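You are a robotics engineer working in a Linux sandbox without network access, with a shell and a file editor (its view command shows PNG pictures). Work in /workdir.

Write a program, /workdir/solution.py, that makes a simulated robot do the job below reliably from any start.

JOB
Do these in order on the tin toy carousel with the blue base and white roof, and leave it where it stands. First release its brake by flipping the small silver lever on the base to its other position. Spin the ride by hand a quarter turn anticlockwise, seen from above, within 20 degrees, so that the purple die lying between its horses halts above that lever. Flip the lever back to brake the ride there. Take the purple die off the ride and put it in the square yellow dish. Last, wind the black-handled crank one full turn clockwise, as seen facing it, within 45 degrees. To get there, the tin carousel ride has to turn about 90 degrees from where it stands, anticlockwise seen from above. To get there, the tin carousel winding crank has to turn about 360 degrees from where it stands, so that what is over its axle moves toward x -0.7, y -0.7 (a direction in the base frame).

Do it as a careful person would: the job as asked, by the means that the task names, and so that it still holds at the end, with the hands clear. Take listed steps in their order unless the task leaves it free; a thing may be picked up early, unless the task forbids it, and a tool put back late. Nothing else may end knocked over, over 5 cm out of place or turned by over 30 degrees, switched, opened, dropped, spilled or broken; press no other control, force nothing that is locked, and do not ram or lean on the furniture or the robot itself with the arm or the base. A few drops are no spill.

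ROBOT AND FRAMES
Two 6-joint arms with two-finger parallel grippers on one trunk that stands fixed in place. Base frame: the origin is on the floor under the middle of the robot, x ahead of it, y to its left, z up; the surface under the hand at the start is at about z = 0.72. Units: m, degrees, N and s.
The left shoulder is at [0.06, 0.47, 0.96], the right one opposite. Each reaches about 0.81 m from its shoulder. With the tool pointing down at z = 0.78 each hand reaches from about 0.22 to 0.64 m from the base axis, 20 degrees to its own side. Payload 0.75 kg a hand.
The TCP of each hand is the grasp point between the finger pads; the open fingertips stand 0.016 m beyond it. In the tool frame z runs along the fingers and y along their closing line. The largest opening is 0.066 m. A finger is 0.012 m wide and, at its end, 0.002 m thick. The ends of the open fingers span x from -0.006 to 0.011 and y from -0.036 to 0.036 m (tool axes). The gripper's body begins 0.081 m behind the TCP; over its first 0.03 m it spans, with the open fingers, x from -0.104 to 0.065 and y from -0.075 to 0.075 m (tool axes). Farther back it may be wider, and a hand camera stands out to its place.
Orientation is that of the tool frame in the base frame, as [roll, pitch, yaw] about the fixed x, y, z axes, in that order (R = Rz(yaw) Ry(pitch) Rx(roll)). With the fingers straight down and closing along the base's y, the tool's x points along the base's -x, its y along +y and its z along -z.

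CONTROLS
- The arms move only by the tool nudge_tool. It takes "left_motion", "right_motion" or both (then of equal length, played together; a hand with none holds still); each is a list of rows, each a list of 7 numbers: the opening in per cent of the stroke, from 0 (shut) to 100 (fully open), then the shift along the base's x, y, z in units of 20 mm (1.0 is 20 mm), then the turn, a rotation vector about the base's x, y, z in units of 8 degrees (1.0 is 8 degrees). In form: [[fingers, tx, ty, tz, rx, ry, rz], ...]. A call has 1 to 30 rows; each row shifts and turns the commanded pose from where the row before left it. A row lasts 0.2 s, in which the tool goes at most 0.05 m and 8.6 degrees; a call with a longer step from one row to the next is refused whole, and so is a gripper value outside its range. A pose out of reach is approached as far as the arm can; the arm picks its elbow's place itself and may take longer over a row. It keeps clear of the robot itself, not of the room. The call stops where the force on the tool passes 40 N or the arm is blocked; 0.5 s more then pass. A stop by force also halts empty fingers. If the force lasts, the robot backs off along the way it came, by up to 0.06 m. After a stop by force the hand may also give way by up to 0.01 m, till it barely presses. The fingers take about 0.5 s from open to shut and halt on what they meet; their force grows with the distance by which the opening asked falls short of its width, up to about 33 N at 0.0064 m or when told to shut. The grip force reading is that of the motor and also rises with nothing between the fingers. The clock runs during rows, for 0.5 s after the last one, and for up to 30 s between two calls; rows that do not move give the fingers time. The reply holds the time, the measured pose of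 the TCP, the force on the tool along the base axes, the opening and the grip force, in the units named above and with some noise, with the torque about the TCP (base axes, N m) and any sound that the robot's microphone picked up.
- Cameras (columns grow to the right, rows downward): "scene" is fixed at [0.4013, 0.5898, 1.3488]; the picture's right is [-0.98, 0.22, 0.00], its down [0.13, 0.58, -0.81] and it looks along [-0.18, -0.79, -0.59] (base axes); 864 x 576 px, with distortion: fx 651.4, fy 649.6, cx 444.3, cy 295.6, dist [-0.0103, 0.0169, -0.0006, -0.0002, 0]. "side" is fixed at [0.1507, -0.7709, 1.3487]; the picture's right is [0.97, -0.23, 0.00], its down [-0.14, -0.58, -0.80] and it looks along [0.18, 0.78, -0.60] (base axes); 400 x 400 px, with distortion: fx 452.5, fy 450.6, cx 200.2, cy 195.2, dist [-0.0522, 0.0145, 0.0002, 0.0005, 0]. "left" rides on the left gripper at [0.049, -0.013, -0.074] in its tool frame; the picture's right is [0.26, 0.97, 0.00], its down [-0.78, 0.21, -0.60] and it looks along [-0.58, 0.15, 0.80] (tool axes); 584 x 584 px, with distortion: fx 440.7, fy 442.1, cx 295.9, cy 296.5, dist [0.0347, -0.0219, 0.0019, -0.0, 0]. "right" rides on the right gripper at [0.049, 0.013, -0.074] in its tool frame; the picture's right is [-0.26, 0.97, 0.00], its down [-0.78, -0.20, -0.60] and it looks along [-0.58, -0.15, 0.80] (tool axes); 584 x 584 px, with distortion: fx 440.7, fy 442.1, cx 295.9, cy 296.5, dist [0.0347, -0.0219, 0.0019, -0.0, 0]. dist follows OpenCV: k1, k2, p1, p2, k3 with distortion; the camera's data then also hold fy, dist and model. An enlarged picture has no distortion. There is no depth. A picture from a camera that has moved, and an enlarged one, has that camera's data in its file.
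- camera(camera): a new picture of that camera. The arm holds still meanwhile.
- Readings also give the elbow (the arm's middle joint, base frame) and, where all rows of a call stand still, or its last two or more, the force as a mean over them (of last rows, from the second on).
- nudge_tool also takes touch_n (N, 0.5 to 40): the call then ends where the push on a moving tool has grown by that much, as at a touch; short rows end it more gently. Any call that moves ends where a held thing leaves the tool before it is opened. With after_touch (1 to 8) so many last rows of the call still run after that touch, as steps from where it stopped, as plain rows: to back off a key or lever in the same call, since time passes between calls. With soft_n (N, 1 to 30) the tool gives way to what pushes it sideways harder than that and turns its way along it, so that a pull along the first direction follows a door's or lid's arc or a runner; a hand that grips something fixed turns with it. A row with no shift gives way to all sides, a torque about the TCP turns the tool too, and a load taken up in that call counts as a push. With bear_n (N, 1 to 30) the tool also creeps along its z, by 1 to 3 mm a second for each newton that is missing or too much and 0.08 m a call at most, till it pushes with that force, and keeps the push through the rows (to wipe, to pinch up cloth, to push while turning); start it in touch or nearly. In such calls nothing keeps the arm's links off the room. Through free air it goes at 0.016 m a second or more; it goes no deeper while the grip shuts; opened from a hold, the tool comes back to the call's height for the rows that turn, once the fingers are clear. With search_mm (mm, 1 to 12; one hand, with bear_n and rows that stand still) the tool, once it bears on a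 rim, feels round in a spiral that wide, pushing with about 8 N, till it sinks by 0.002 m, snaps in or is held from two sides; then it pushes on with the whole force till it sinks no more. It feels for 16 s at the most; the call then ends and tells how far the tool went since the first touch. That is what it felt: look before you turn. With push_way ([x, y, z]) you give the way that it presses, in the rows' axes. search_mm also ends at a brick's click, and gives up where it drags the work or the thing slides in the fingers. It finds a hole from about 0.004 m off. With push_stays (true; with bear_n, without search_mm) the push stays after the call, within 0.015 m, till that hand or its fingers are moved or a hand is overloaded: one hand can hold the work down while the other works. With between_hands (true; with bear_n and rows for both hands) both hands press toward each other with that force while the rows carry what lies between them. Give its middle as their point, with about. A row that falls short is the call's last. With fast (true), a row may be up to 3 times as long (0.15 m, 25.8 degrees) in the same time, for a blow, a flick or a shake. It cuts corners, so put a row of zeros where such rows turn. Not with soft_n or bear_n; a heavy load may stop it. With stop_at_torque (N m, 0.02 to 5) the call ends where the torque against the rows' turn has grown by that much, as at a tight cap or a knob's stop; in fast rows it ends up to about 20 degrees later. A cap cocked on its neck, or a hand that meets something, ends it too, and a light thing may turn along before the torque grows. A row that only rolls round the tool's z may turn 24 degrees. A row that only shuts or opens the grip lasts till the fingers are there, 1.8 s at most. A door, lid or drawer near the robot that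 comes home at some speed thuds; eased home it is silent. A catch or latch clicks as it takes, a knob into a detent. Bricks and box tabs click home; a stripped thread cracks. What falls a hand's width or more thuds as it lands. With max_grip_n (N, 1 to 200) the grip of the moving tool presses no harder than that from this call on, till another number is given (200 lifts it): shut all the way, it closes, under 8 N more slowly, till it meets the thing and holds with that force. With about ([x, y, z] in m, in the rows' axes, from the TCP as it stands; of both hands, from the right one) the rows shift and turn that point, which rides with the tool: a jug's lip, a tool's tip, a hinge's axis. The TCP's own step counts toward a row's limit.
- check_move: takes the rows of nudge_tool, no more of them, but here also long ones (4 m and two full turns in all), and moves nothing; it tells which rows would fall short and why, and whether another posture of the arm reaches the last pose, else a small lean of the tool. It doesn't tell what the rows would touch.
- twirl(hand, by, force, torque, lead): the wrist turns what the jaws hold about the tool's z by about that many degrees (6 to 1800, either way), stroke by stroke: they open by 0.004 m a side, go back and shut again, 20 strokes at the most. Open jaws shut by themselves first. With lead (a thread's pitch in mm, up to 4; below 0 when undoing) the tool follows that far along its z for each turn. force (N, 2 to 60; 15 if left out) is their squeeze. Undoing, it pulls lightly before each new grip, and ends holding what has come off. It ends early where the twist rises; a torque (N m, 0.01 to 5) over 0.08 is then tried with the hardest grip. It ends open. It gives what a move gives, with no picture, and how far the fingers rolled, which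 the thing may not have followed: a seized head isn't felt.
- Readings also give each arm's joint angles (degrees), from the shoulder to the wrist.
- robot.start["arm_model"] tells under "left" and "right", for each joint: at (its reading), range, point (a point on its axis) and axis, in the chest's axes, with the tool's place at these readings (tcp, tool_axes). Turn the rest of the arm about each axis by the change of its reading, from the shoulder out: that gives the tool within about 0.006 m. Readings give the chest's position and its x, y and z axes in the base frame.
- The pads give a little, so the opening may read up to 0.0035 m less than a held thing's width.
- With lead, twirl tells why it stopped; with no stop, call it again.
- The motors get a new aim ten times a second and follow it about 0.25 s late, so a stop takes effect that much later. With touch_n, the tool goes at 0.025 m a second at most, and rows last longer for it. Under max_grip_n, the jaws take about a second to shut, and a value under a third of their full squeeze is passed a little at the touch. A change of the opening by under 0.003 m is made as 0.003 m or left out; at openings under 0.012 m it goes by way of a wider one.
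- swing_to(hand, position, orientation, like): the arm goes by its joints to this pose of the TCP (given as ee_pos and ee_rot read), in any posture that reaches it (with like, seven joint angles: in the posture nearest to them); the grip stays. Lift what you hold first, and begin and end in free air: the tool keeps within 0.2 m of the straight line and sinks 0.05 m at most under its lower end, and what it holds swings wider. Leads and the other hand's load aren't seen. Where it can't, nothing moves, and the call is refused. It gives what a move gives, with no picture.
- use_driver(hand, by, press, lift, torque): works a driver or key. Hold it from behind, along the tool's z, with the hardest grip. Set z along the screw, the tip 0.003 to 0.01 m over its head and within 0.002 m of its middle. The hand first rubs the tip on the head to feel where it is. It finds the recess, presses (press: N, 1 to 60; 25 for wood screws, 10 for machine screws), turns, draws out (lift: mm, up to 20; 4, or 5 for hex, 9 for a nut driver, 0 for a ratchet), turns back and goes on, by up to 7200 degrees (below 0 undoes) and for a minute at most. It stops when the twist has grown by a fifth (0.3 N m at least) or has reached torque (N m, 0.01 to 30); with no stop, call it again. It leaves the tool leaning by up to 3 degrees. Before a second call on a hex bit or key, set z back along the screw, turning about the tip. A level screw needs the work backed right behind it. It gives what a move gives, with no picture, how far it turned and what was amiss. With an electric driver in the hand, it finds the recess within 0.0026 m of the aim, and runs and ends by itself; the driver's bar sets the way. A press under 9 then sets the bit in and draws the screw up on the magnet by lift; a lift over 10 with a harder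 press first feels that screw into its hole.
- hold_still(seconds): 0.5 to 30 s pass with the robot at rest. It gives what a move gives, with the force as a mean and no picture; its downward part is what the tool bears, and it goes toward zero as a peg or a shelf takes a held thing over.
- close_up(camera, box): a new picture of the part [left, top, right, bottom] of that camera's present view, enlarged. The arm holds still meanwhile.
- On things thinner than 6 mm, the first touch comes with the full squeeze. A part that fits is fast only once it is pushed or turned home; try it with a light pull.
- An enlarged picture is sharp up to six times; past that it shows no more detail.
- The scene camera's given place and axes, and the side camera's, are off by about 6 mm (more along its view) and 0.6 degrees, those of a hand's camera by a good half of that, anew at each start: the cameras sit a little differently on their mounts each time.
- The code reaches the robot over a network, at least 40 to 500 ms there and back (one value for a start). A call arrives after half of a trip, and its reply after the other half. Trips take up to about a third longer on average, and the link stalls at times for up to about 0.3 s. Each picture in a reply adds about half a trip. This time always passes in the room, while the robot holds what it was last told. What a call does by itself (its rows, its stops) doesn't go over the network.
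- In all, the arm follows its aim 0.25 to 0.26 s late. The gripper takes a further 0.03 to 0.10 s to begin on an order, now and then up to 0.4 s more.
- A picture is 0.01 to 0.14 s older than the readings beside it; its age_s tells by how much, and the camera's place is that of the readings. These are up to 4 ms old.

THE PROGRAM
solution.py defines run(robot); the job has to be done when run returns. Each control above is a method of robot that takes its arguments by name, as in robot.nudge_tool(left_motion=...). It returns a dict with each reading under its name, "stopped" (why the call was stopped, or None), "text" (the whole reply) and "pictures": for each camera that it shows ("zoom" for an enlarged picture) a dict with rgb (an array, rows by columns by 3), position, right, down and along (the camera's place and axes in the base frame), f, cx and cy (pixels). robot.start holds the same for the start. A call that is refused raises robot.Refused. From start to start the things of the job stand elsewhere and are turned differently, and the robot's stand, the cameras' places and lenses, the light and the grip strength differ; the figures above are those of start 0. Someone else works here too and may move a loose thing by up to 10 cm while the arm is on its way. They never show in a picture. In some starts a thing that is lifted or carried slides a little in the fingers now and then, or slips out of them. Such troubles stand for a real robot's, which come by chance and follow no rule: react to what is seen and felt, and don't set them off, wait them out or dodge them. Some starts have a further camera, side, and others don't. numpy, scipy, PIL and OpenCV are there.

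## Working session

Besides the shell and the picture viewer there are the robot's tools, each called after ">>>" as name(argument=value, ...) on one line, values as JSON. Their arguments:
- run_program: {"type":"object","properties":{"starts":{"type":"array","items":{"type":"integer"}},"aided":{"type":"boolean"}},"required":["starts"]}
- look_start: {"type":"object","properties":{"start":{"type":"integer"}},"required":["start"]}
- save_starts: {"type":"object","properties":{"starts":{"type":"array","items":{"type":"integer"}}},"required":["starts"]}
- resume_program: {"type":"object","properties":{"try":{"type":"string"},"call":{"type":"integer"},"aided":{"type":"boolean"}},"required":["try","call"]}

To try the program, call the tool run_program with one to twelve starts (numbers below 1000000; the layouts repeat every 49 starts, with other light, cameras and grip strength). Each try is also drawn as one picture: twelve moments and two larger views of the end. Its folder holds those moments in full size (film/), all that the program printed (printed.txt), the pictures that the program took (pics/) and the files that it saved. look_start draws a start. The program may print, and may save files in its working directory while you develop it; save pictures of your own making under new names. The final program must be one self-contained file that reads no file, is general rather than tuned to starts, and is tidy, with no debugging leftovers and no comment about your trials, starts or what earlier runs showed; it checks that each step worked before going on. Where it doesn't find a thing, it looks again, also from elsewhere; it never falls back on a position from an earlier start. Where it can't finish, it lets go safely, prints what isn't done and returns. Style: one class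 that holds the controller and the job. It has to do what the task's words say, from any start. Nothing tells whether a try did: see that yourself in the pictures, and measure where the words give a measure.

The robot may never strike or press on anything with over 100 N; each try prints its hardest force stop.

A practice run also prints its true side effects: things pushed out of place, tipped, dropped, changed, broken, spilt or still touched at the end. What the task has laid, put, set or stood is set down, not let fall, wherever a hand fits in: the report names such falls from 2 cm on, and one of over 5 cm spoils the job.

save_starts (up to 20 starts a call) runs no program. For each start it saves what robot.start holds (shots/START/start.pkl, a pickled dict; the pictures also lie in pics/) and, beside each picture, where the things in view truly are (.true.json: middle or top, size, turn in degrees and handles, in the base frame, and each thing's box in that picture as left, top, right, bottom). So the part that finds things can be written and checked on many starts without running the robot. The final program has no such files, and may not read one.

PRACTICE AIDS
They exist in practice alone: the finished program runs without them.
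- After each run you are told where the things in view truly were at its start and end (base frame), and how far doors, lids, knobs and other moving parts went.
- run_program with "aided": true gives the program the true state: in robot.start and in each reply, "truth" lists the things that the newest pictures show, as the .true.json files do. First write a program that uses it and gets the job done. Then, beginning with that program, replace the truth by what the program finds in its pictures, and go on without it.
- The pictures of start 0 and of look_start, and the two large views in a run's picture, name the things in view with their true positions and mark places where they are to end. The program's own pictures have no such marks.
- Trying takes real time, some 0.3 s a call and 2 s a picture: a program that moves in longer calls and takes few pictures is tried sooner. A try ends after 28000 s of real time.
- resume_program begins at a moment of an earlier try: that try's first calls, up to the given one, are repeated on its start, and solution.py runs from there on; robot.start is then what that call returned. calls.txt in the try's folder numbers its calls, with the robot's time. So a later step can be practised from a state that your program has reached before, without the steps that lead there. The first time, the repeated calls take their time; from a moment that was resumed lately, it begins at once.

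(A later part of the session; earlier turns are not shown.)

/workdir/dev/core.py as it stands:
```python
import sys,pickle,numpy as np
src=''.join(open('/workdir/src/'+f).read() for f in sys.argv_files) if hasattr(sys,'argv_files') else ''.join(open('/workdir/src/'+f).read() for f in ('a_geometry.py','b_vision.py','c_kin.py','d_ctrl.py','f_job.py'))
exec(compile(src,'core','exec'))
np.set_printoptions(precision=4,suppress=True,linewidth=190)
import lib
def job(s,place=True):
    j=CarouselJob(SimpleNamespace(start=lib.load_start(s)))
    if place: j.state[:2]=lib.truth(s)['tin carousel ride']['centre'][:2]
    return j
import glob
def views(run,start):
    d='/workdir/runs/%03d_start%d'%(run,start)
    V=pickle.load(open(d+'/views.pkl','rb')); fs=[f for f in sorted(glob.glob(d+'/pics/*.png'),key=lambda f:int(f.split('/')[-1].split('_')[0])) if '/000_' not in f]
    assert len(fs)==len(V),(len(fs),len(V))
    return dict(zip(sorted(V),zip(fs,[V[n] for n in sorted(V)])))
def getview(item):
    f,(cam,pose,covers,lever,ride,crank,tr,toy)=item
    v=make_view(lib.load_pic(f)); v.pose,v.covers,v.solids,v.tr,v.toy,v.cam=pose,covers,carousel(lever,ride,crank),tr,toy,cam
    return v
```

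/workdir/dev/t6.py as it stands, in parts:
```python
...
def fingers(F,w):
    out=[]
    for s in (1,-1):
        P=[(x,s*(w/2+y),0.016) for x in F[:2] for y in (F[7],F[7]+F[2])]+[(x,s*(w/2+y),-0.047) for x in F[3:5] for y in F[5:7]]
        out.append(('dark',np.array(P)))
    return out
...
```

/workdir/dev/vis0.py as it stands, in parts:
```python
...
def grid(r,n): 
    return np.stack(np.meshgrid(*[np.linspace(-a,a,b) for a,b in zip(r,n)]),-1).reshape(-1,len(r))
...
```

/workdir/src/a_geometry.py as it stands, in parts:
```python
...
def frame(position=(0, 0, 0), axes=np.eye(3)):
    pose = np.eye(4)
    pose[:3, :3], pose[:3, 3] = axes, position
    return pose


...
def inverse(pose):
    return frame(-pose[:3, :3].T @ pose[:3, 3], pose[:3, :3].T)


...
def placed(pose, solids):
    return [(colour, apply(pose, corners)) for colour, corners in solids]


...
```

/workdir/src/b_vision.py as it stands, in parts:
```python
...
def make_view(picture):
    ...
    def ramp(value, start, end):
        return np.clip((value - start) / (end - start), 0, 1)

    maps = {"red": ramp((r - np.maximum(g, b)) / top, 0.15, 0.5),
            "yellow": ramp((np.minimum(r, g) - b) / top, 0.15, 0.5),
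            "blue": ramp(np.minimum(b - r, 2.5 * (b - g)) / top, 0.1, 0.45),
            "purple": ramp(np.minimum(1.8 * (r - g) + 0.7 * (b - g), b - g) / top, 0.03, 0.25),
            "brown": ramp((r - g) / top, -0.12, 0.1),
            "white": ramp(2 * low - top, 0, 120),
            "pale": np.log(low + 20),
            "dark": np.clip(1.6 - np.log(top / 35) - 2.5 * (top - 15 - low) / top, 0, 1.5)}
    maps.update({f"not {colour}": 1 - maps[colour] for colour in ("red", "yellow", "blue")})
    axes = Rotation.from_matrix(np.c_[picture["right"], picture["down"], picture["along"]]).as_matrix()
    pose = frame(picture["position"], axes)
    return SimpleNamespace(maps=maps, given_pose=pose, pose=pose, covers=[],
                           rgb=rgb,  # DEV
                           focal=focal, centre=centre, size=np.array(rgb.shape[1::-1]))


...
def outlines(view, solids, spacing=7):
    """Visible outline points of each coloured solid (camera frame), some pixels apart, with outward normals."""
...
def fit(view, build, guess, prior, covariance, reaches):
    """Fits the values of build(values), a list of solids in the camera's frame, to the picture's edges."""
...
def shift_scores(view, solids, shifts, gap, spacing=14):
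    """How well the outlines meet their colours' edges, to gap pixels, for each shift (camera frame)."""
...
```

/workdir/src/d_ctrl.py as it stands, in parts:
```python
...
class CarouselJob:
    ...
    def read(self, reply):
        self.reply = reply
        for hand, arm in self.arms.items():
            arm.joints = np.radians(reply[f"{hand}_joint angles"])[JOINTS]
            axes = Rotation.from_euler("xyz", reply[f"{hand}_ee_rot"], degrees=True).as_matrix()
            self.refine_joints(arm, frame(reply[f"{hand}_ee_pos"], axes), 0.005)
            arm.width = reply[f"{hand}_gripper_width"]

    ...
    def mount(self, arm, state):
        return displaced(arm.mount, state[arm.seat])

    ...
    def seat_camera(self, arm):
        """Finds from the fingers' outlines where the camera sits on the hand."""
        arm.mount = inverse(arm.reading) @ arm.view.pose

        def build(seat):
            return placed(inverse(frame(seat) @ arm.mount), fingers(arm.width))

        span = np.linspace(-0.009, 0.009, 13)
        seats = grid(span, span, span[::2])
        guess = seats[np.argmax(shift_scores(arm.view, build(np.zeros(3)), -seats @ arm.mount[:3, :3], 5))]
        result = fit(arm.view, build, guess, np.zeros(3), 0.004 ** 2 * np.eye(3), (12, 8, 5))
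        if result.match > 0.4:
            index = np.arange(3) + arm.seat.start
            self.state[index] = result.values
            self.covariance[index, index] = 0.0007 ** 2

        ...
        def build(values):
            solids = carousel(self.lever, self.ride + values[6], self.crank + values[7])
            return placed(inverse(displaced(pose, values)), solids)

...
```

>>> save_starts(starts=[540,541,542,543,544,545,546,547,548,549,550,551,552,553,554,555,556,557,558,559])

```text
shots/540: start.pkl, pics/000_scene.true.json, pics/000_right.true.json, pics/000_left.true.json, pics/000_side.true.json
shots/541: start.pkl, pics/000_scene.true.json, pics/000_right.true.json, pics/000_left.true.json, pics/000_side.true.json
shots/542: start.pkl, pics/000_scene.true.json, pics/000_right.true.json, pics/000_left.true.json, pics/000_side.true.json
shots/543: start.pkl, pics/000_scene.true.json, pics/000_right.true.json, pics/000_left.true.json, pics/000_side.true.json
shots/544: start.pkl, pics/000_scene.true.json, pics/000_right.true.json, pics/000_left.true.json, pics/000_side.true.json
shots/545: start.pkl, pics/000_scene.true.json, pics/000_right.true.json, pics/000_left.true.json, pics/000_side.true.json
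shots/546: start.pkl, pics/000_scene.true.json, pics/000_right.true.json, pics/000_left.true.json, pics/000_side.true.json
shots/547: start.pkl, pics/000_scene.true.json, pics/000_right.true.json, pics/000_left.true.json, pics/000_side.true.json
shots/548: start.pkl, pics/000_scene.true.json, pics/000_right.true.json, pics/000_left.true.json, pics/000_side.true.json
shots/549: start.pkl, pics/000_scene.true.json, pics/000_right.true.json, pics/000_left.true.json, pics/000_side.true.json
shots/550: start.pkl, pics/000_scene.true.json, pics/000_right.true.json, pics/000_left.true.json, pics/000_side.true.json
shots/551: start.pkl, pics/000_scene.true.json, pics/000_right.true.json, pics/000_left.true.json, pics/000_side.true.json
shots/552: start.pkl, pics/000_scene.true.json, pics/000_right.true.json, pics/000_left.true.json, pics/000_side.true.json
shots/553: start.pkl, pics/000_scene.true.json, pics/000_right.true.json, pics/000_left.true.json, pics/000_side.true.json
shots/554: start.pkl, pics/000_scene.true.json, pics/000_right.true.json, pics/000_left.true.json, pics/000_side.true.json
shots/555: start.pkl, pics/000_scene.true.json, pics/000_right.true.json, pics/000_left.true.json, pics/000_side.true.json
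shots/556: start.pkl, pics/000_scene.true.json, pics/000_right.true.json, pics/000_left.true.json, pics/000_side.true.json
shots/557: start.pkl, pics/000_scene.true.json, pics/000_right.true.json, pics/000_left.true.json, pics/000_side.true.json
shots/558: start.pkl, pics/000_scene.true.json, pics/000_right.true.json, pics/000_left.true.json, pics/000_side.true.json
shots/559: start.pkl, pics/000_scene.true.json, pics/000_right.true.json, pics/000_left.true.json, pics/000_side.true.json
```

```bash
cd /workdir/src; python - <<'E'
s=open('b_vision.py').read()
s=s.replace('"dark": np.clip(1.6 - np.log(top / 35) - 2.5 * (top - 15 - low) / top, 0, 1.5)}','"dark": ramp(np.log(top / 35) + 2.5 * (top - 15 - low) / top, 1.7, 0.9)}')
open('b_vision.py','w').write(s)
s=open('d_ctrl.py').read()
a=s.index('        span = np.linspace(-0.009, 0.009, 13)'); b=s.index('        if result.match > 0.4:\n            index')
s=s[:a]+'''        span, results = np.linspace(-0.009, 0.009, 13), []
        for depth in span[::2]:
            seats = grid(span, span, [depth])
            guess = seats[np.argmax(shift_scores(arm.view, build(np.zeros(3)), -seats @ arm.mount[:3, :3], 5))]
            results.append(fit(arm.view, build, guess, np.zeros(3), 0.004 ** 2 * np.eye(3), (12, 8, 5)))
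        result = max(results, key=lambda result: result.hits)
        arm.seat_fits = results  # DEV
'''+s[b:]
open('d_ctrl.py','w').write(s)
E
cd ../dev; cat > t69.py <<'E'
from core import *
from multiprocessing import Pool
def one(s):
    j=job(s,False); out=[]
    for arm in j.arms.values():
        b=max(arm.seat_fits,key=lambda r:r.hits); o=max([r.hits for r in arm.seat_fits if np.linalg.norm(r.values-b.values)>0.002]+[0])
        v=arm.view; im=v.rgb[:,:,::-1].copy()
        for e in outlines(v,placed(inverse(frame(b.values)@arm.mount),fingers(arm.width)),3):
            for u in e.pixels.round().astype(int): cv2.circle(im,(int(u[0]),int(u[1])),1,(0,255,0),-1)
        im=cv2.resize(im,(390,390),interpolation=cv2.INTER_AREA); cv2.putText(im,'%d %s h%d o%d'%(s,arm.hand[0],b.hits,o),(2,16),0,0.6,(0,0,255),2)
        out.append((b.hits-o,b.hits,b.match,s,arm.hand,b.values*1e3,im))
    return out
with Pool(2) as p: A=sum(p.map(one,list(range(49))+list(range(500,560))),[])
V=np.array([a[5] for a in A]); print(V.mean(0),V.std(0),V.min(0),V.max(0))
w=sorted(A,key=lambda a:a[0])[:6]; w+=[a for a in sorted(A,key=lambda a:a[1]) if not any(a is b for b in w)][:5]+[a for a in A if a[3]==27 and a[4]=='right']
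for a in w: print(a[:6])
cv2.imwrite('o.png',np.vstack([np.hstack([a[6] for a in w[i:i+4]]) for i in (0,4,8)]))
E
OMP_NUM_THREADS=1 python t69.py
```

```text
[-0.3987 -0.1559 -0.1599] [2.7568 2.4186 3.3444] [-10.0564  -6.4009  -7.3393] [9.6683 6.2919 9.616 ]
(np.float64(3.0), np.float64(42.0), np.float64(0.4329896907216495), 510, 'left', array([-2.7327, -1.1178,  0.1116]))
(np.float64(4.0), np.float64(76.0), np.float64(0.8085106382978723), 550, 'left', array([-1.7496,  0.7187,  0.7545]))
(np.float64(16.0), np.float64(72.0), np.float64(0.7659574468085106), 511, 'right', array([1.2411, 1.8153, 2.7749]))
(np.float64(16.0), np.float64(68.0), np.float64(0.723404255319149), 554, 'right', array([-1.7765,  2.1466,  4.0631]))
(np.float64(17.0), np.float64(83.0), np.float64(0.8469387755102041), 12, 'left', array([ 2.6562,  0.8819, -1.6559]))
(np.float64(18.0), np.float64(77.0), np.float64(0.8020833333333334), 504, 'left', array([-1.3294, -1.5529,  1.6119]))
(np.float64(19.0), np.float64(62.0), np.float64(0.7654320987654321), 528, 'right', array([-2.7583, -1.9927,  9.616 ]))
(np.float64(20.0), np.float64(71.0), np.float64(0.8255813953488372), 543, 'right', array([-4.0152, -1.7794,  7.6374]))
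(np.float64(20.0), np.float64(72.0), np.float64(0.8674698795180723), 34, 'left', array([-4.5499,  6.2919,  5.7465]))
(np.float64(73.0), np.float64(73.0), np.float64(0.776595744680851), 26, 'right', array([-3.3825, -0.0397,  1.1334]))
(np.float64(75.0), np.float64(75.0), np.float64(0.8620689655172413), 535, 'left', array([2.0112, 3.6937, 4.1574]))
(np.float64(82.0), np.float64(82.0), np.float64(0.8631578947368421), 27, 'right', array([-2.5109,  1.445 ,  0.8023]))
```

View /workdir/dev/o.png

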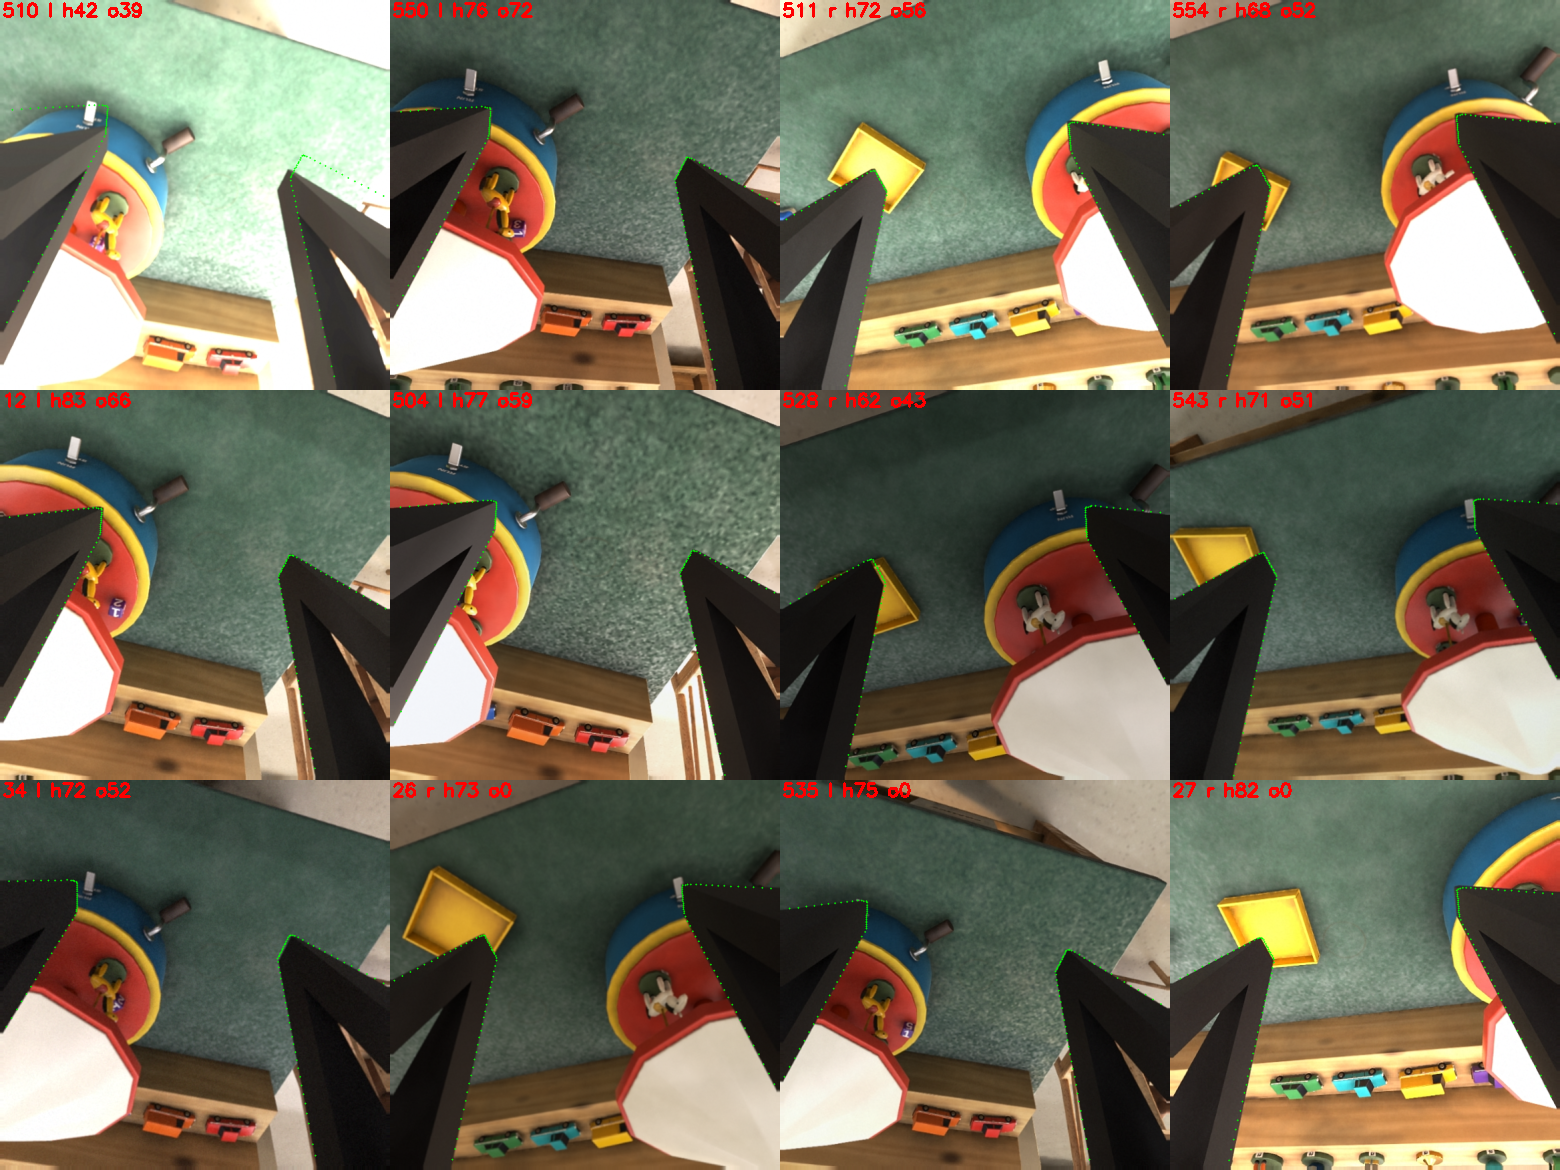

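```bash
cd /workdir; ls; ls src bak; cmp solution.py bak/final_v2.py && echo same; wc -l src/*.py; cat src/mkfinal.sh
```

```text
__pycache__
bak
dev
pics
runs
shots
solution.py
src
start0
bak:
a_geometry.py
b_vision.py
c_kin.py
d_ctrl.py
e0.py
e1.py
e10.py
e11.py
e12.py
e13.py
e2.py
e4.py
e5.py
e6.py
e7.py
e8.py
e9.py
f_job.py
final_v1.py
final_v2.py
x_debug.py

src:
a_geometry.py
b_vision.py
c_kin.py
d_ctrl.py
e0.py
e1.py
e10.py
e11.py
e12.py
e13.py
e2.py
e20.py
e21.py
e22.py
e4.py
e5.py
e6.py
e7.py
e8.py
e9.py
f_job.py
mk.sh
mkfinal.sh
old
x_debug.py
same
   153 src/a_geometry.py
   204 src/b_vision.py
   159 src/c_kin.py
   512 src/d_ctrl.py
     1 src/e0.py
     2 src/e1.py
    24 src/e10.py
    45 src/e11.py
    33 src/e12.py
    24 src/e13.py
     3 src/e2.py
    27 src/e20.py
    41 src/e21.py
    49 src/e22.py
    22 src/e4.py
    17 src/e5.py
    21 src/e6.py
    26 src/e7.py
    12 src/e8.py
    33 src/e9.py
   509 src/f_job.py
   103 src/x_debug.py
  2020 total
#!/bin/bash
cd /workdir/src; (cat a_geometry.py b_vision.py c_kin.py d_ctrl.py f_job.py | grep -v '# DEV$'; printf '\n\ndef run(robot):\n    CarouselJob(robot).run()\n') > ../solution.py; python -m py_compile ../solution.py; awk 'length>120{print FILENAME": "FNR": "length}' ../solution.py; wc -l ../solution.py
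```

```bash
cd /workdir/src; cat a_geometry.py b_vision.py
```

```text
"""Works a tin toy carousel: brake off, quarter turn, brake on, die into the dish, one turn of the crank.

Outline models of the things are fitted to the pictures. Each fit of a hand's picture also refines that
arm's joint offsets, so that the moves are planned for where the fingers truly are.
Lengths are in metres; joint angles are in radians, all other angles in degrees.
"""
from itertools import islice
from types import SimpleNamespace

import cv2
import numpy as np
from scipy.ndimage import map_coordinates
from scipy.optimize import least_squares
from scipy.spatial import ConvexHull, cKDTree
from scipy.spatial.transform import Rotation

HANDS = ("left", "right")
JOINTS = [0, 1, 3, 4, 5, 6]
STROKE, PAD_X, TIP_Z = 0.066, 0.003, 0.016
LINK_R, ROBOT_STAND = 0.04, ((-1, -1, 0), (0.185, 1, 0.83))
X, Y, Z = np.eye(3)

# The carousel in its own frame: origin on the table under its axis, lever toward -x.
TABLE_Z = 0.72
FAR_SIDE = (0.2, -2, 0), (2, 2, 0.3)  # the arms keep out of the room behind it
DRUM_R, RIM_R, DECK_R, ROOF_R, COLUMN_R = 0.1239, 0.1278, 0.1143, 0.1256, 0.014
RIM_Z, DECK_Z, ROOF_Z, APEX_Z = 0.1062, 0.1138, 0.2362, 0.3104
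HORSE_R, HORSE_AZIMUTHS, HORSE_COLOURS = 0.08, (45, 135, 225, 315), ((135, "yellow"), (225, "white"))
LEVER_PIVOT, LEVER_SWING = np.array([-0.126, 0, 0.0505]), 25
CRANK_AZIMUTH, CRANK_Z, CRANK_THROW = 135, 0.055, 0.036
HANDLE_R, HANDLE_SPAN = 0.0107, (0.148, 0.192)
DIE_SIDE = 0.018
DISH_SIDE, DISH_HEIGHT, DISH_FLOOR = 0.12, 0.025, 0.003


# ---------------------------------------------------------------- geometry

def frame(position=(0, 0, 0), axes=np.eye(3)):
    pose = np.eye(4)
    pose[:3, :3], pose[:3, 3] = axes, position
    return pose


def turn(axis, degrees):
    return frame(axes=Rotation.from_rotvec(np.radians(degrees) * axis).as_matrix())


def apply(pose, points):
    return np.asarray(points) @ pose[:3, :3].T + pose[:3, 3]


def inverse(pose):
    return frame(-pose[:3, :3].T @ pose[:3, 3], pose[:3, :3].T)


def displaced(pose, step):
    """The pose shifted by step[:3] and turned about its own origin by the rotation vector step[3:6]."""
    return frame(pose[:3, 3] + step[:3], Rotation.from_rotvec(step[3:6]).as_matrix() @ pose[:3, :3])


def step_between(start, end):
    return np.r_[end[:3, 3] - start[:3, 3], Rotation.from_matrix(end[:3, :3] @ start[:3, :3].T).as_rotvec()]


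def polar(radius, azimuth, z=0.0):
    return np.array([radius * np.cos(np.radians(azimuth)), radius * np.sin(np.radians(azimuth)), z])


def azimuth_of(point):
    return np.degrees(np.arctan2(point[1], point[0]))


def wrapped(degrees, period=360):
    return (degrees + period / 2) % period - period / 2


def tool_pose(position, heading, pitch, roll=0):
    """Fingers toward the heading and pitched down; the hand's camera is on top at roll 0, below at 180."""
    return frame(position) @ turn(Z, heading) @ turn(Y, 90 + pitch) @ turn(Z, 180 + roll)


def pad_pose(point, heading, pitch, roll, depth):
    """The tool pose that has the point midway between the pads, that far behind the fingertips."""
    return tool_pose(point, heading, pitch, roll) @ frame((-PAD_X, 0, depth - TIP_Z))


def pad_point(pose, depth):
    return apply(pose, (PAD_X, 0, TIP_Z - depth))


def grid(*axes):
    return np.stack(np.meshgrid(*axes, indexing="ij"), -1).reshape(-1, len(axes))


def box(low, high):
    return grid(*zip(low, high))


def rounded_box(low, high, chamfer):
    return np.concatenate([box(low + cut, high - cut) for cut in chamfer * (1 - np.eye(3))])


def prism(radius, bottom, top, sides, top_radius=None):
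    return np.array([polar(r, 360 * (k + 0.5) / sides, z) for k in range(sides)
                     for r, z in ((radius, bottom), (top_radius or radius, top))])


def placed(pose, solids):
    return [(colour, apply(pose, corners)) for colour, corners in solids]


# ---------------------------------------------------------------- shapes: lists of (colour, convex corners)

BASE = [("blue", prism(DRUM_R, 0, 0.099, 48)), ("yellow", prism(RIM_R, 0.1008, RIM_Z, 48)),
        ("red", prism(DECK_R, 0.108, DECK_Z, 48)), (None, prism(COLUMN_R, DECK_Z, ROOF_Z, 12))]
RIDE = [("red", prism(ROOF_R, ROOF_Z, 0.2518, 12)), ("white", prism(0.1203, 0.2518, APEX_Z, 12, 0.011))]
HORSE = [("not red", prism(0.0193, DECK_Z, 0.1205, 16)), (None, box((-0.008, -0.03, 0.122), (0.008, 0.022, 0.185)))]
RIDE += [part for azimuth in HORSE_AZIMUTHS for part in placed(turn(Z, azimuth) @ frame(HORSE_R * X), HORSE)]
LEVER = [("not blue", rounded_box((-0.0287, -0.0057, -0.003), (0.001, 0.0057, 0.003), 0.0012))]
SCREEN = [(None, np.r_[prism(0.14, 0, 0.26, 16), [(0, 0, 0.33)]])]
CRANK = [("brown", apply(frame(-CRANK_THROW * Z) @ turn(Y, 90), prism(HANDLE_R, *HANDLE_SPAN, 16))),
         (None, box((0.143, -0.005, -CRANK_THROW), (0.152, 0.005, 0.005))),
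         (None, apply(turn(Y, 90), prism(0.007, DRUM_R, 0.148, 8)))]
DIE_CORNERS = rounded_box([-0.49 * DIE_SIDE] * 3, [0.49 * DIE_SIDE] * 3, 0.0013)
DISH_CORNERS = box((-DISH_SIDE / 2, -DISH_SIDE / 2, 0), (DISH_SIDE / 2, DISH_SIDE / 2, DISH_HEIGHT))
DIE=[("purple",DIE_CORNERS)]; DISH=[("yellow",DISH_CORNERS)]  # DEV


def lever_frame(angle):
    """The lever points along -x of this frame; it is raised at positive angles."""
    return frame(LEVER_PIVOT) @ turn(Y, angle)


def crank_frame(angle):
    """The axle points out along x of this frame; the handle hangs at 0 and the angle counts clockwise."""
    return turn(Z, CRANK_AZIMUTH) @ frame(CRANK_Z * Z) @ turn(X, -angle)


def carousel(lever, ride, crank):
    return BASE + placed(turn(Z, ride), RIDE) + placed(lever_frame(lever), LEVER) + placed(crank_frame(crank), CRANK)


def unlit(solids):
    """The solids as things that only hide others."""
    return [(None, corners) for _, corners in solids]


def fingers(width, margin=0.0):
    tip = grid((-0.001 - margin, 0.0086 + margin), (-0.0002 - margin, 0.0018 + margin), [0.016 + margin])
    root = grid((-0.022 - 2 * margin, 0.022 + 4 * margin), (0.0054 - margin, 0.0274 + margin), [-0.047])
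    return [("dark", (np.r_[tip, root] + width / 2 * Y) * [1, side, 1]) for side in (1, -1)]


# ---------------------------------------------------------------- pictures

def make_view(picture):
    """A picture without distortion, with one map for each colour that an outline can have."""
    focal, centre = np.array([picture["f"], picture.get("fy", picture["f"])]), np.array([picture["cx"], picture["cy"]])
    matrix = np.r_[np.c_[np.diag(focal), centre], [Z]]
    rgb = np.ascontiguousarray(picture["rgb"])
    if "dist" in picture:
        lookup = cv2.initUndistortRectifyMap(matrix, np.array(picture["dist"], float), None, matrix,
                                             rgb.shape[1::-1], cv2.CV_32FC1)
        rgb = cv2.remap(rgb, *lookup, cv2.INTER_LINEAR, borderMode=cv2.BORDER_REPLICATE)
    smooth = cv2.GaussianBlur(rgb.astype(np.float32), (0, 0), 0.8)
    r, g, b = cv2.split(smooth)
    top, low = smooth.max(2) + 15, smooth.min(2)

    def ramp(value, start, end):
        return np.clip((value - start) / (end - start), 0, 1)

    maps = {"red": ramp((r - np.maximum(g, b)) / top, 0.15, 0.5),
            "yellow": ramp((np.minimum(r, g) - b) / top, 0.15, 0.5),
            "blue": ramp(np.minimum(b - r, 2.5 * (b - g)) / top, 0.1, 0.45),
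            "purple": ramp(np.minimum(1.8 * (r - g) + 0.7 * (b - g), b - g) / top, 0.03, 0.25),
            "brown": ramp((r - g) / top, -0.12, 0.1),
            "white": ramp(2 * low - top, 0, 120),
            "pale": np.log(low + 20),
            "dark": ramp(np.log(top / 35) + 2.5 * (top - 15 - low) / top, 1.7, 0.9)}
    maps.update({f"not {colour}": 1 - maps[colour] for colour in ("red", "yellow", "blue")})
    axes = Rotation.from_matrix(np.c_[picture["right"], picture["down"], picture["along"]]).as_matrix()
    pose = frame(picture["position"], axes)
    return SimpleNamespace(maps=maps, given_pose=pose, pose=pose, covers=[],
                           rgb=rgb,  # DEV
                           focal=focal, centre=centre, size=np.array(rgb.shape[1::-1]))


def project(view, points):
    """Pixels of points in the camera's frame."""
    return points[..., :2] / np.maximum(points[..., 2:], 1e-4) * view.focal + view.centre


def sample(image, pixels):
    return map_coordinates(image, [pixels[..., 1], pixels[..., 0]], order=1, mode="nearest")


def hidden(points, hulls):
    """Which points in the camera's frame lie behind one of the hulls."""
    result = np.zeros(len(points), bool)
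    end = 1 - 0.003 / np.linalg.norm(points, axis=1)
    for hull in hulls:
        slope = points @ hull.equations[:, :3].T
        crossing = -hull.equations[:, 3] / np.where(slope == 0, 1e-12, slope)
        result |= np.where(slope < 0, crossing, 0).max(1) < np.minimum(np.where(slope > 0, crossing, 1).min(1), end)
    return result


def outlines(view, solids, spacing=7):
    """Visible outline points of each coloured solid (camera frame), some pixels apart, with outward normals."""
    hulls = [ConvexHull(corners) for _, corners in solids + view.covers]
    for index, (colour, corners) in enumerate(solids):
        if colour is None:
            continue
        hull = hulls[index]
        front = hull.equations[:, 3] > 0
        face, side = np.nonzero(front[:, None] & ~front[hull.neighbors])
        first, second = hull.simplices[face, (side + 1) % 3], hull.simplices[face, (side + 2) % 3]
        length = np.linalg.norm(project(view, corners[first]) - project(view, corners[second]), axis=1)
        counts = np.clip(np.round(length / spacing), 1, 30).astype(int)
        share = np.concatenate([[]] + [(np.arange(n) + 0.5) / n for n in counts])
        mix = np.zeros((len(share), len(corners)))
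        first, second = np.repeat(first, counts), np.repeat(second, counts)
        mix[np.arange(len(share)), first], mix[np.arange(len(share)), second] = 1 - share, share
        points = mix @ corners
        pixels = project(view, points)
        seen = (points[:, 2] > 0.02) & (pixels > 5).all(1) & (pixels < view.size - 6).all(1)
        seen &= ~hidden(points, hulls[:index] + hulls[index + 1:])
        if seen.any():
            planes = np.cross(corners[first[seen]], corners[second[seen]])
            normals = planes[:, :2] * -np.sign(planes @ corners.mean(0))[:, None]
            yield SimpleNamespace(index=index, colour=colour, mix=mix[seen], points=points[seen], pixels=pixels[seen],
                                  normals=normals / np.linalg.norm(normals, axis=1, keepdims=True))


def find_edges(view, solids, reach):
    """The outlines, each point with the pixel where its colour ends, looked for within reach pixels."""
    edges = list(outlines(view, solids))
    steps = np.arange(-reach - 4.0, reach + 5)
    for edge in edges:
        profile = sample(view.maps[edge.colour], edge.pixels[:, None] + steps[:, None] * edge.normals[:, None])
        windows = np.lib.stride_tricks.sliding_window_view(profile, 9, axis=1)
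        contrast = windows[..., :4].mean(2) - windows[..., 5:].mean(2)
        best = np.argmax(contrast * (1 - 0.3 * np.abs(steps[4:-4]) / reach), 1)
        rows = np.arange(len(best))
        window = windows[rows, best]
        inner, outer = window[:, :2].mean(1, keepdims=True), window[:, -2:].mean(1, keepdims=True)
        shift = steps[4:-4][best] - 4.5 + np.clip((window - outer) / np.maximum(inner - outer, 1e-3), 0, 1).sum(1)
        edge.pixels, edge.found = edge.pixels + shift[:, None] * edge.normals, contrast[rows, best] > 0.35
    return edges


def fit(view, build, guess, prior, covariance, reaches):
    """Fits the values of build(values), a list of solids in the camera's frame, to the picture's edges."""
    def misses(values):
        solids = build(values)
        return np.concatenate([[]] + [((project(view, e.mix @ solids[e.index][1]) - e.pixels) * e.normals).sum(1)
                                      for e in edges])

    values, belief = np.array(guess, float), np.linalg.inv(covariance)
    for reach in reaches:
        edges = find_edges(view, build(values), reach)
        found = np.concatenate([[]] + [edge.found for edge in edges])
        depths = np.concatenate([[]] + [edge.points[:, 2] for edge in edges])
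        slack = np.maximum(1, 0.6 + 0.0004 * view.focal[0] / depths)
        scale = np.maximum(slack, reach / 5)
        miss = misses(values)
        slopes = np.array([(misses(values + step) - miss) / 1e-5 for step in 1e-5 * np.eye(len(values))]).T
        for _ in range(5):
            weights = found / (9 * (scale ** 2 + miss ** 2))
            information = slopes.T @ (slopes * weights[:, None])
            values -= np.linalg.solve(information + belief, slopes.T @ (weights * miss) + belief @ (values - prior))
            miss = misses(values)
    hits = found * (np.abs(miss) < 2 * slack)
    return SimpleNamespace(values=values, information=information, points=len(hits), hits=hits.sum(),
                           match=hits.sum() / max(1, len(hits)))


def shift_scores(view, solids, shifts, gap, spacing=14):
    """How well the outlines meet their colours' edges, to gap pixels, for each shift (camera frame)."""
    total, count, blurred = np.zeros(len(shifts)), 0, {}
    for edge in outlines(view, solids, spacing):
        if edge.colour not in blurred:
            blurred[edge.colour] = cv2.GaussianBlur(view.maps[edge.colour], (0, 0), gap / 2)
        pixels = project(view, edge.points + shifts[:, None])
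        inner, outer = (sample(blurred[edge.colour], pixels + side * gap * edge.normals) for side in (-1, 1))
        total += (inner - outer).clip(-0.3, 0.8).sum(1)
        count += len(edge.points)
    return total / max(count, 8)


def scan(view, build, values, gap=3):
    """The outline's score for each of the values; build(value) gives solids in the frame of the view's pose."""
    return np.array([shift_scores(view, placed(inverse(view.pose), build(value)), np.zeros((1, 3)), gap, 5)[0]
                     for value in values])


def in_sight(view, points, solids=()):
    """Which of the points the picture shows, in front of the solids."""
    points = apply(inverse(view.pose), points)
    hulls = [ConvexHull(corners) for _, corners in placed(inverse(view.pose), solids) + view.covers]
    pixels = project(view, points)
    return (points[:, 2] > 0.02) & (pixels > 3).all(1) & (pixels < view.size - 4).all(1) & ~hidden(points, hulls)


def colour_at(view, colour, points, solids=()):
    """How much of the colour those of the points have that are in sight."""
    return sample(view.maps[colour], project(view, apply(inverse(view.pose), points[in_sight(view, points, solids)])))


def patches(view, colour, gap, screens):
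    """The convex outlines of the largest patches of a colour, bridging gaps and leaving out the screens."""
    mask = cv2.medianBlur(np.uint8(view.maps[colour] > 0.5), 3)
    for _, corners in placed(inverse(view.pose), screens):
        if corners[:, 2].min() > 0.02:
            cv2.fillConvexPoly(mask, cv2.convexHull(np.int32(project(view, corners))), 0)
    mask = cv2.morphologyEx(mask, cv2.MORPH_CLOSE, np.ones((gap // 2 * 2 + 1,) * 2, np.uint8))
    found = [cv2.convexHull(line) for line in cv2.findContours(mask, cv2.RETR_LIST, cv2.CHAIN_APPROX_SIMPLE)[0]]
    return sorted(found, key=cv2.contourArea, reverse=True)[:30]


def spot(view, colour, corners, height, allowed, screens=(), least_share=0.25):
    """The pose of a square thing that lies flat at that height and at an allowed place, or None.

    How far a patch of its colour extends in each direction is compared with how far its corners would.
    """
    ways = np.array([polar(1, azimuth)[:2] for azimuth in range(0, 360, 10)])
    gap = int(np.clip(0.002 * view.focal[0] / (view.pose[2, 3] - height), 3, 15))

    def pose(values):
        return frame((*values[:2], height)) @ turn(Z, 1000 * values[2])

    def image(values):
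        return project(view, apply(inverse(view.pose) @ pose(values), corners))

    def misses(values, seen=True):
        return ((image(values) @ ways.T).max(0) - extent) / tolerance * seen

    best, best_score = None, 0.0
    for patch in patches(view, colour, gap, screens):
        ray = view.pose[:3, :3] @ np.r_[(patch[:, 0].mean(0) - view.centre) / view.focal, 1]
        depth = (height + corners[:, 2].mean() - view.pose[2, 3]) / min(ray[2], -1e-3)
        guess = np.r_[(view.pose[:3, 3] + depth * ray)[:2], 0]
        area = cv2.contourArea(cv2.convexHull(np.float32(image(guess))))
        if depth < 0.03 or not allowed(pose(guess)[:3, 3]) or not least_share < cv2.contourArea(patch) / area < 1.5:
            continue
        extent, tolerance = (patch[:, 0] @ ways.T).max(0) + 0.8, 0.7 + 0.025 * np.sqrt(area)
        for yaw in (0, 0.022, 0.045, 0.067):
            values, seen = guess + (0, 0, yaw), True
            for _ in range(2):
                values = least_squares(misses, values, loss="cauchy", x_scale=0.01, args=(seen,), max_nfev=25).x
                seen = in_sight(view, apply(pose(values), corners), screens)[(image(values) @ ways.T).argmax(0)]
            miss = misses(values)
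            score = np.sum(seen / (1 + miss ** 2)) / (0.5 * len(ways) + 0.5 * seen.sum())
            if miss.min() > -3 and score > max(best_score, 0.35):
                best, best_score = pose(values), score
    view.score = best_score  # DEV
    return best
```

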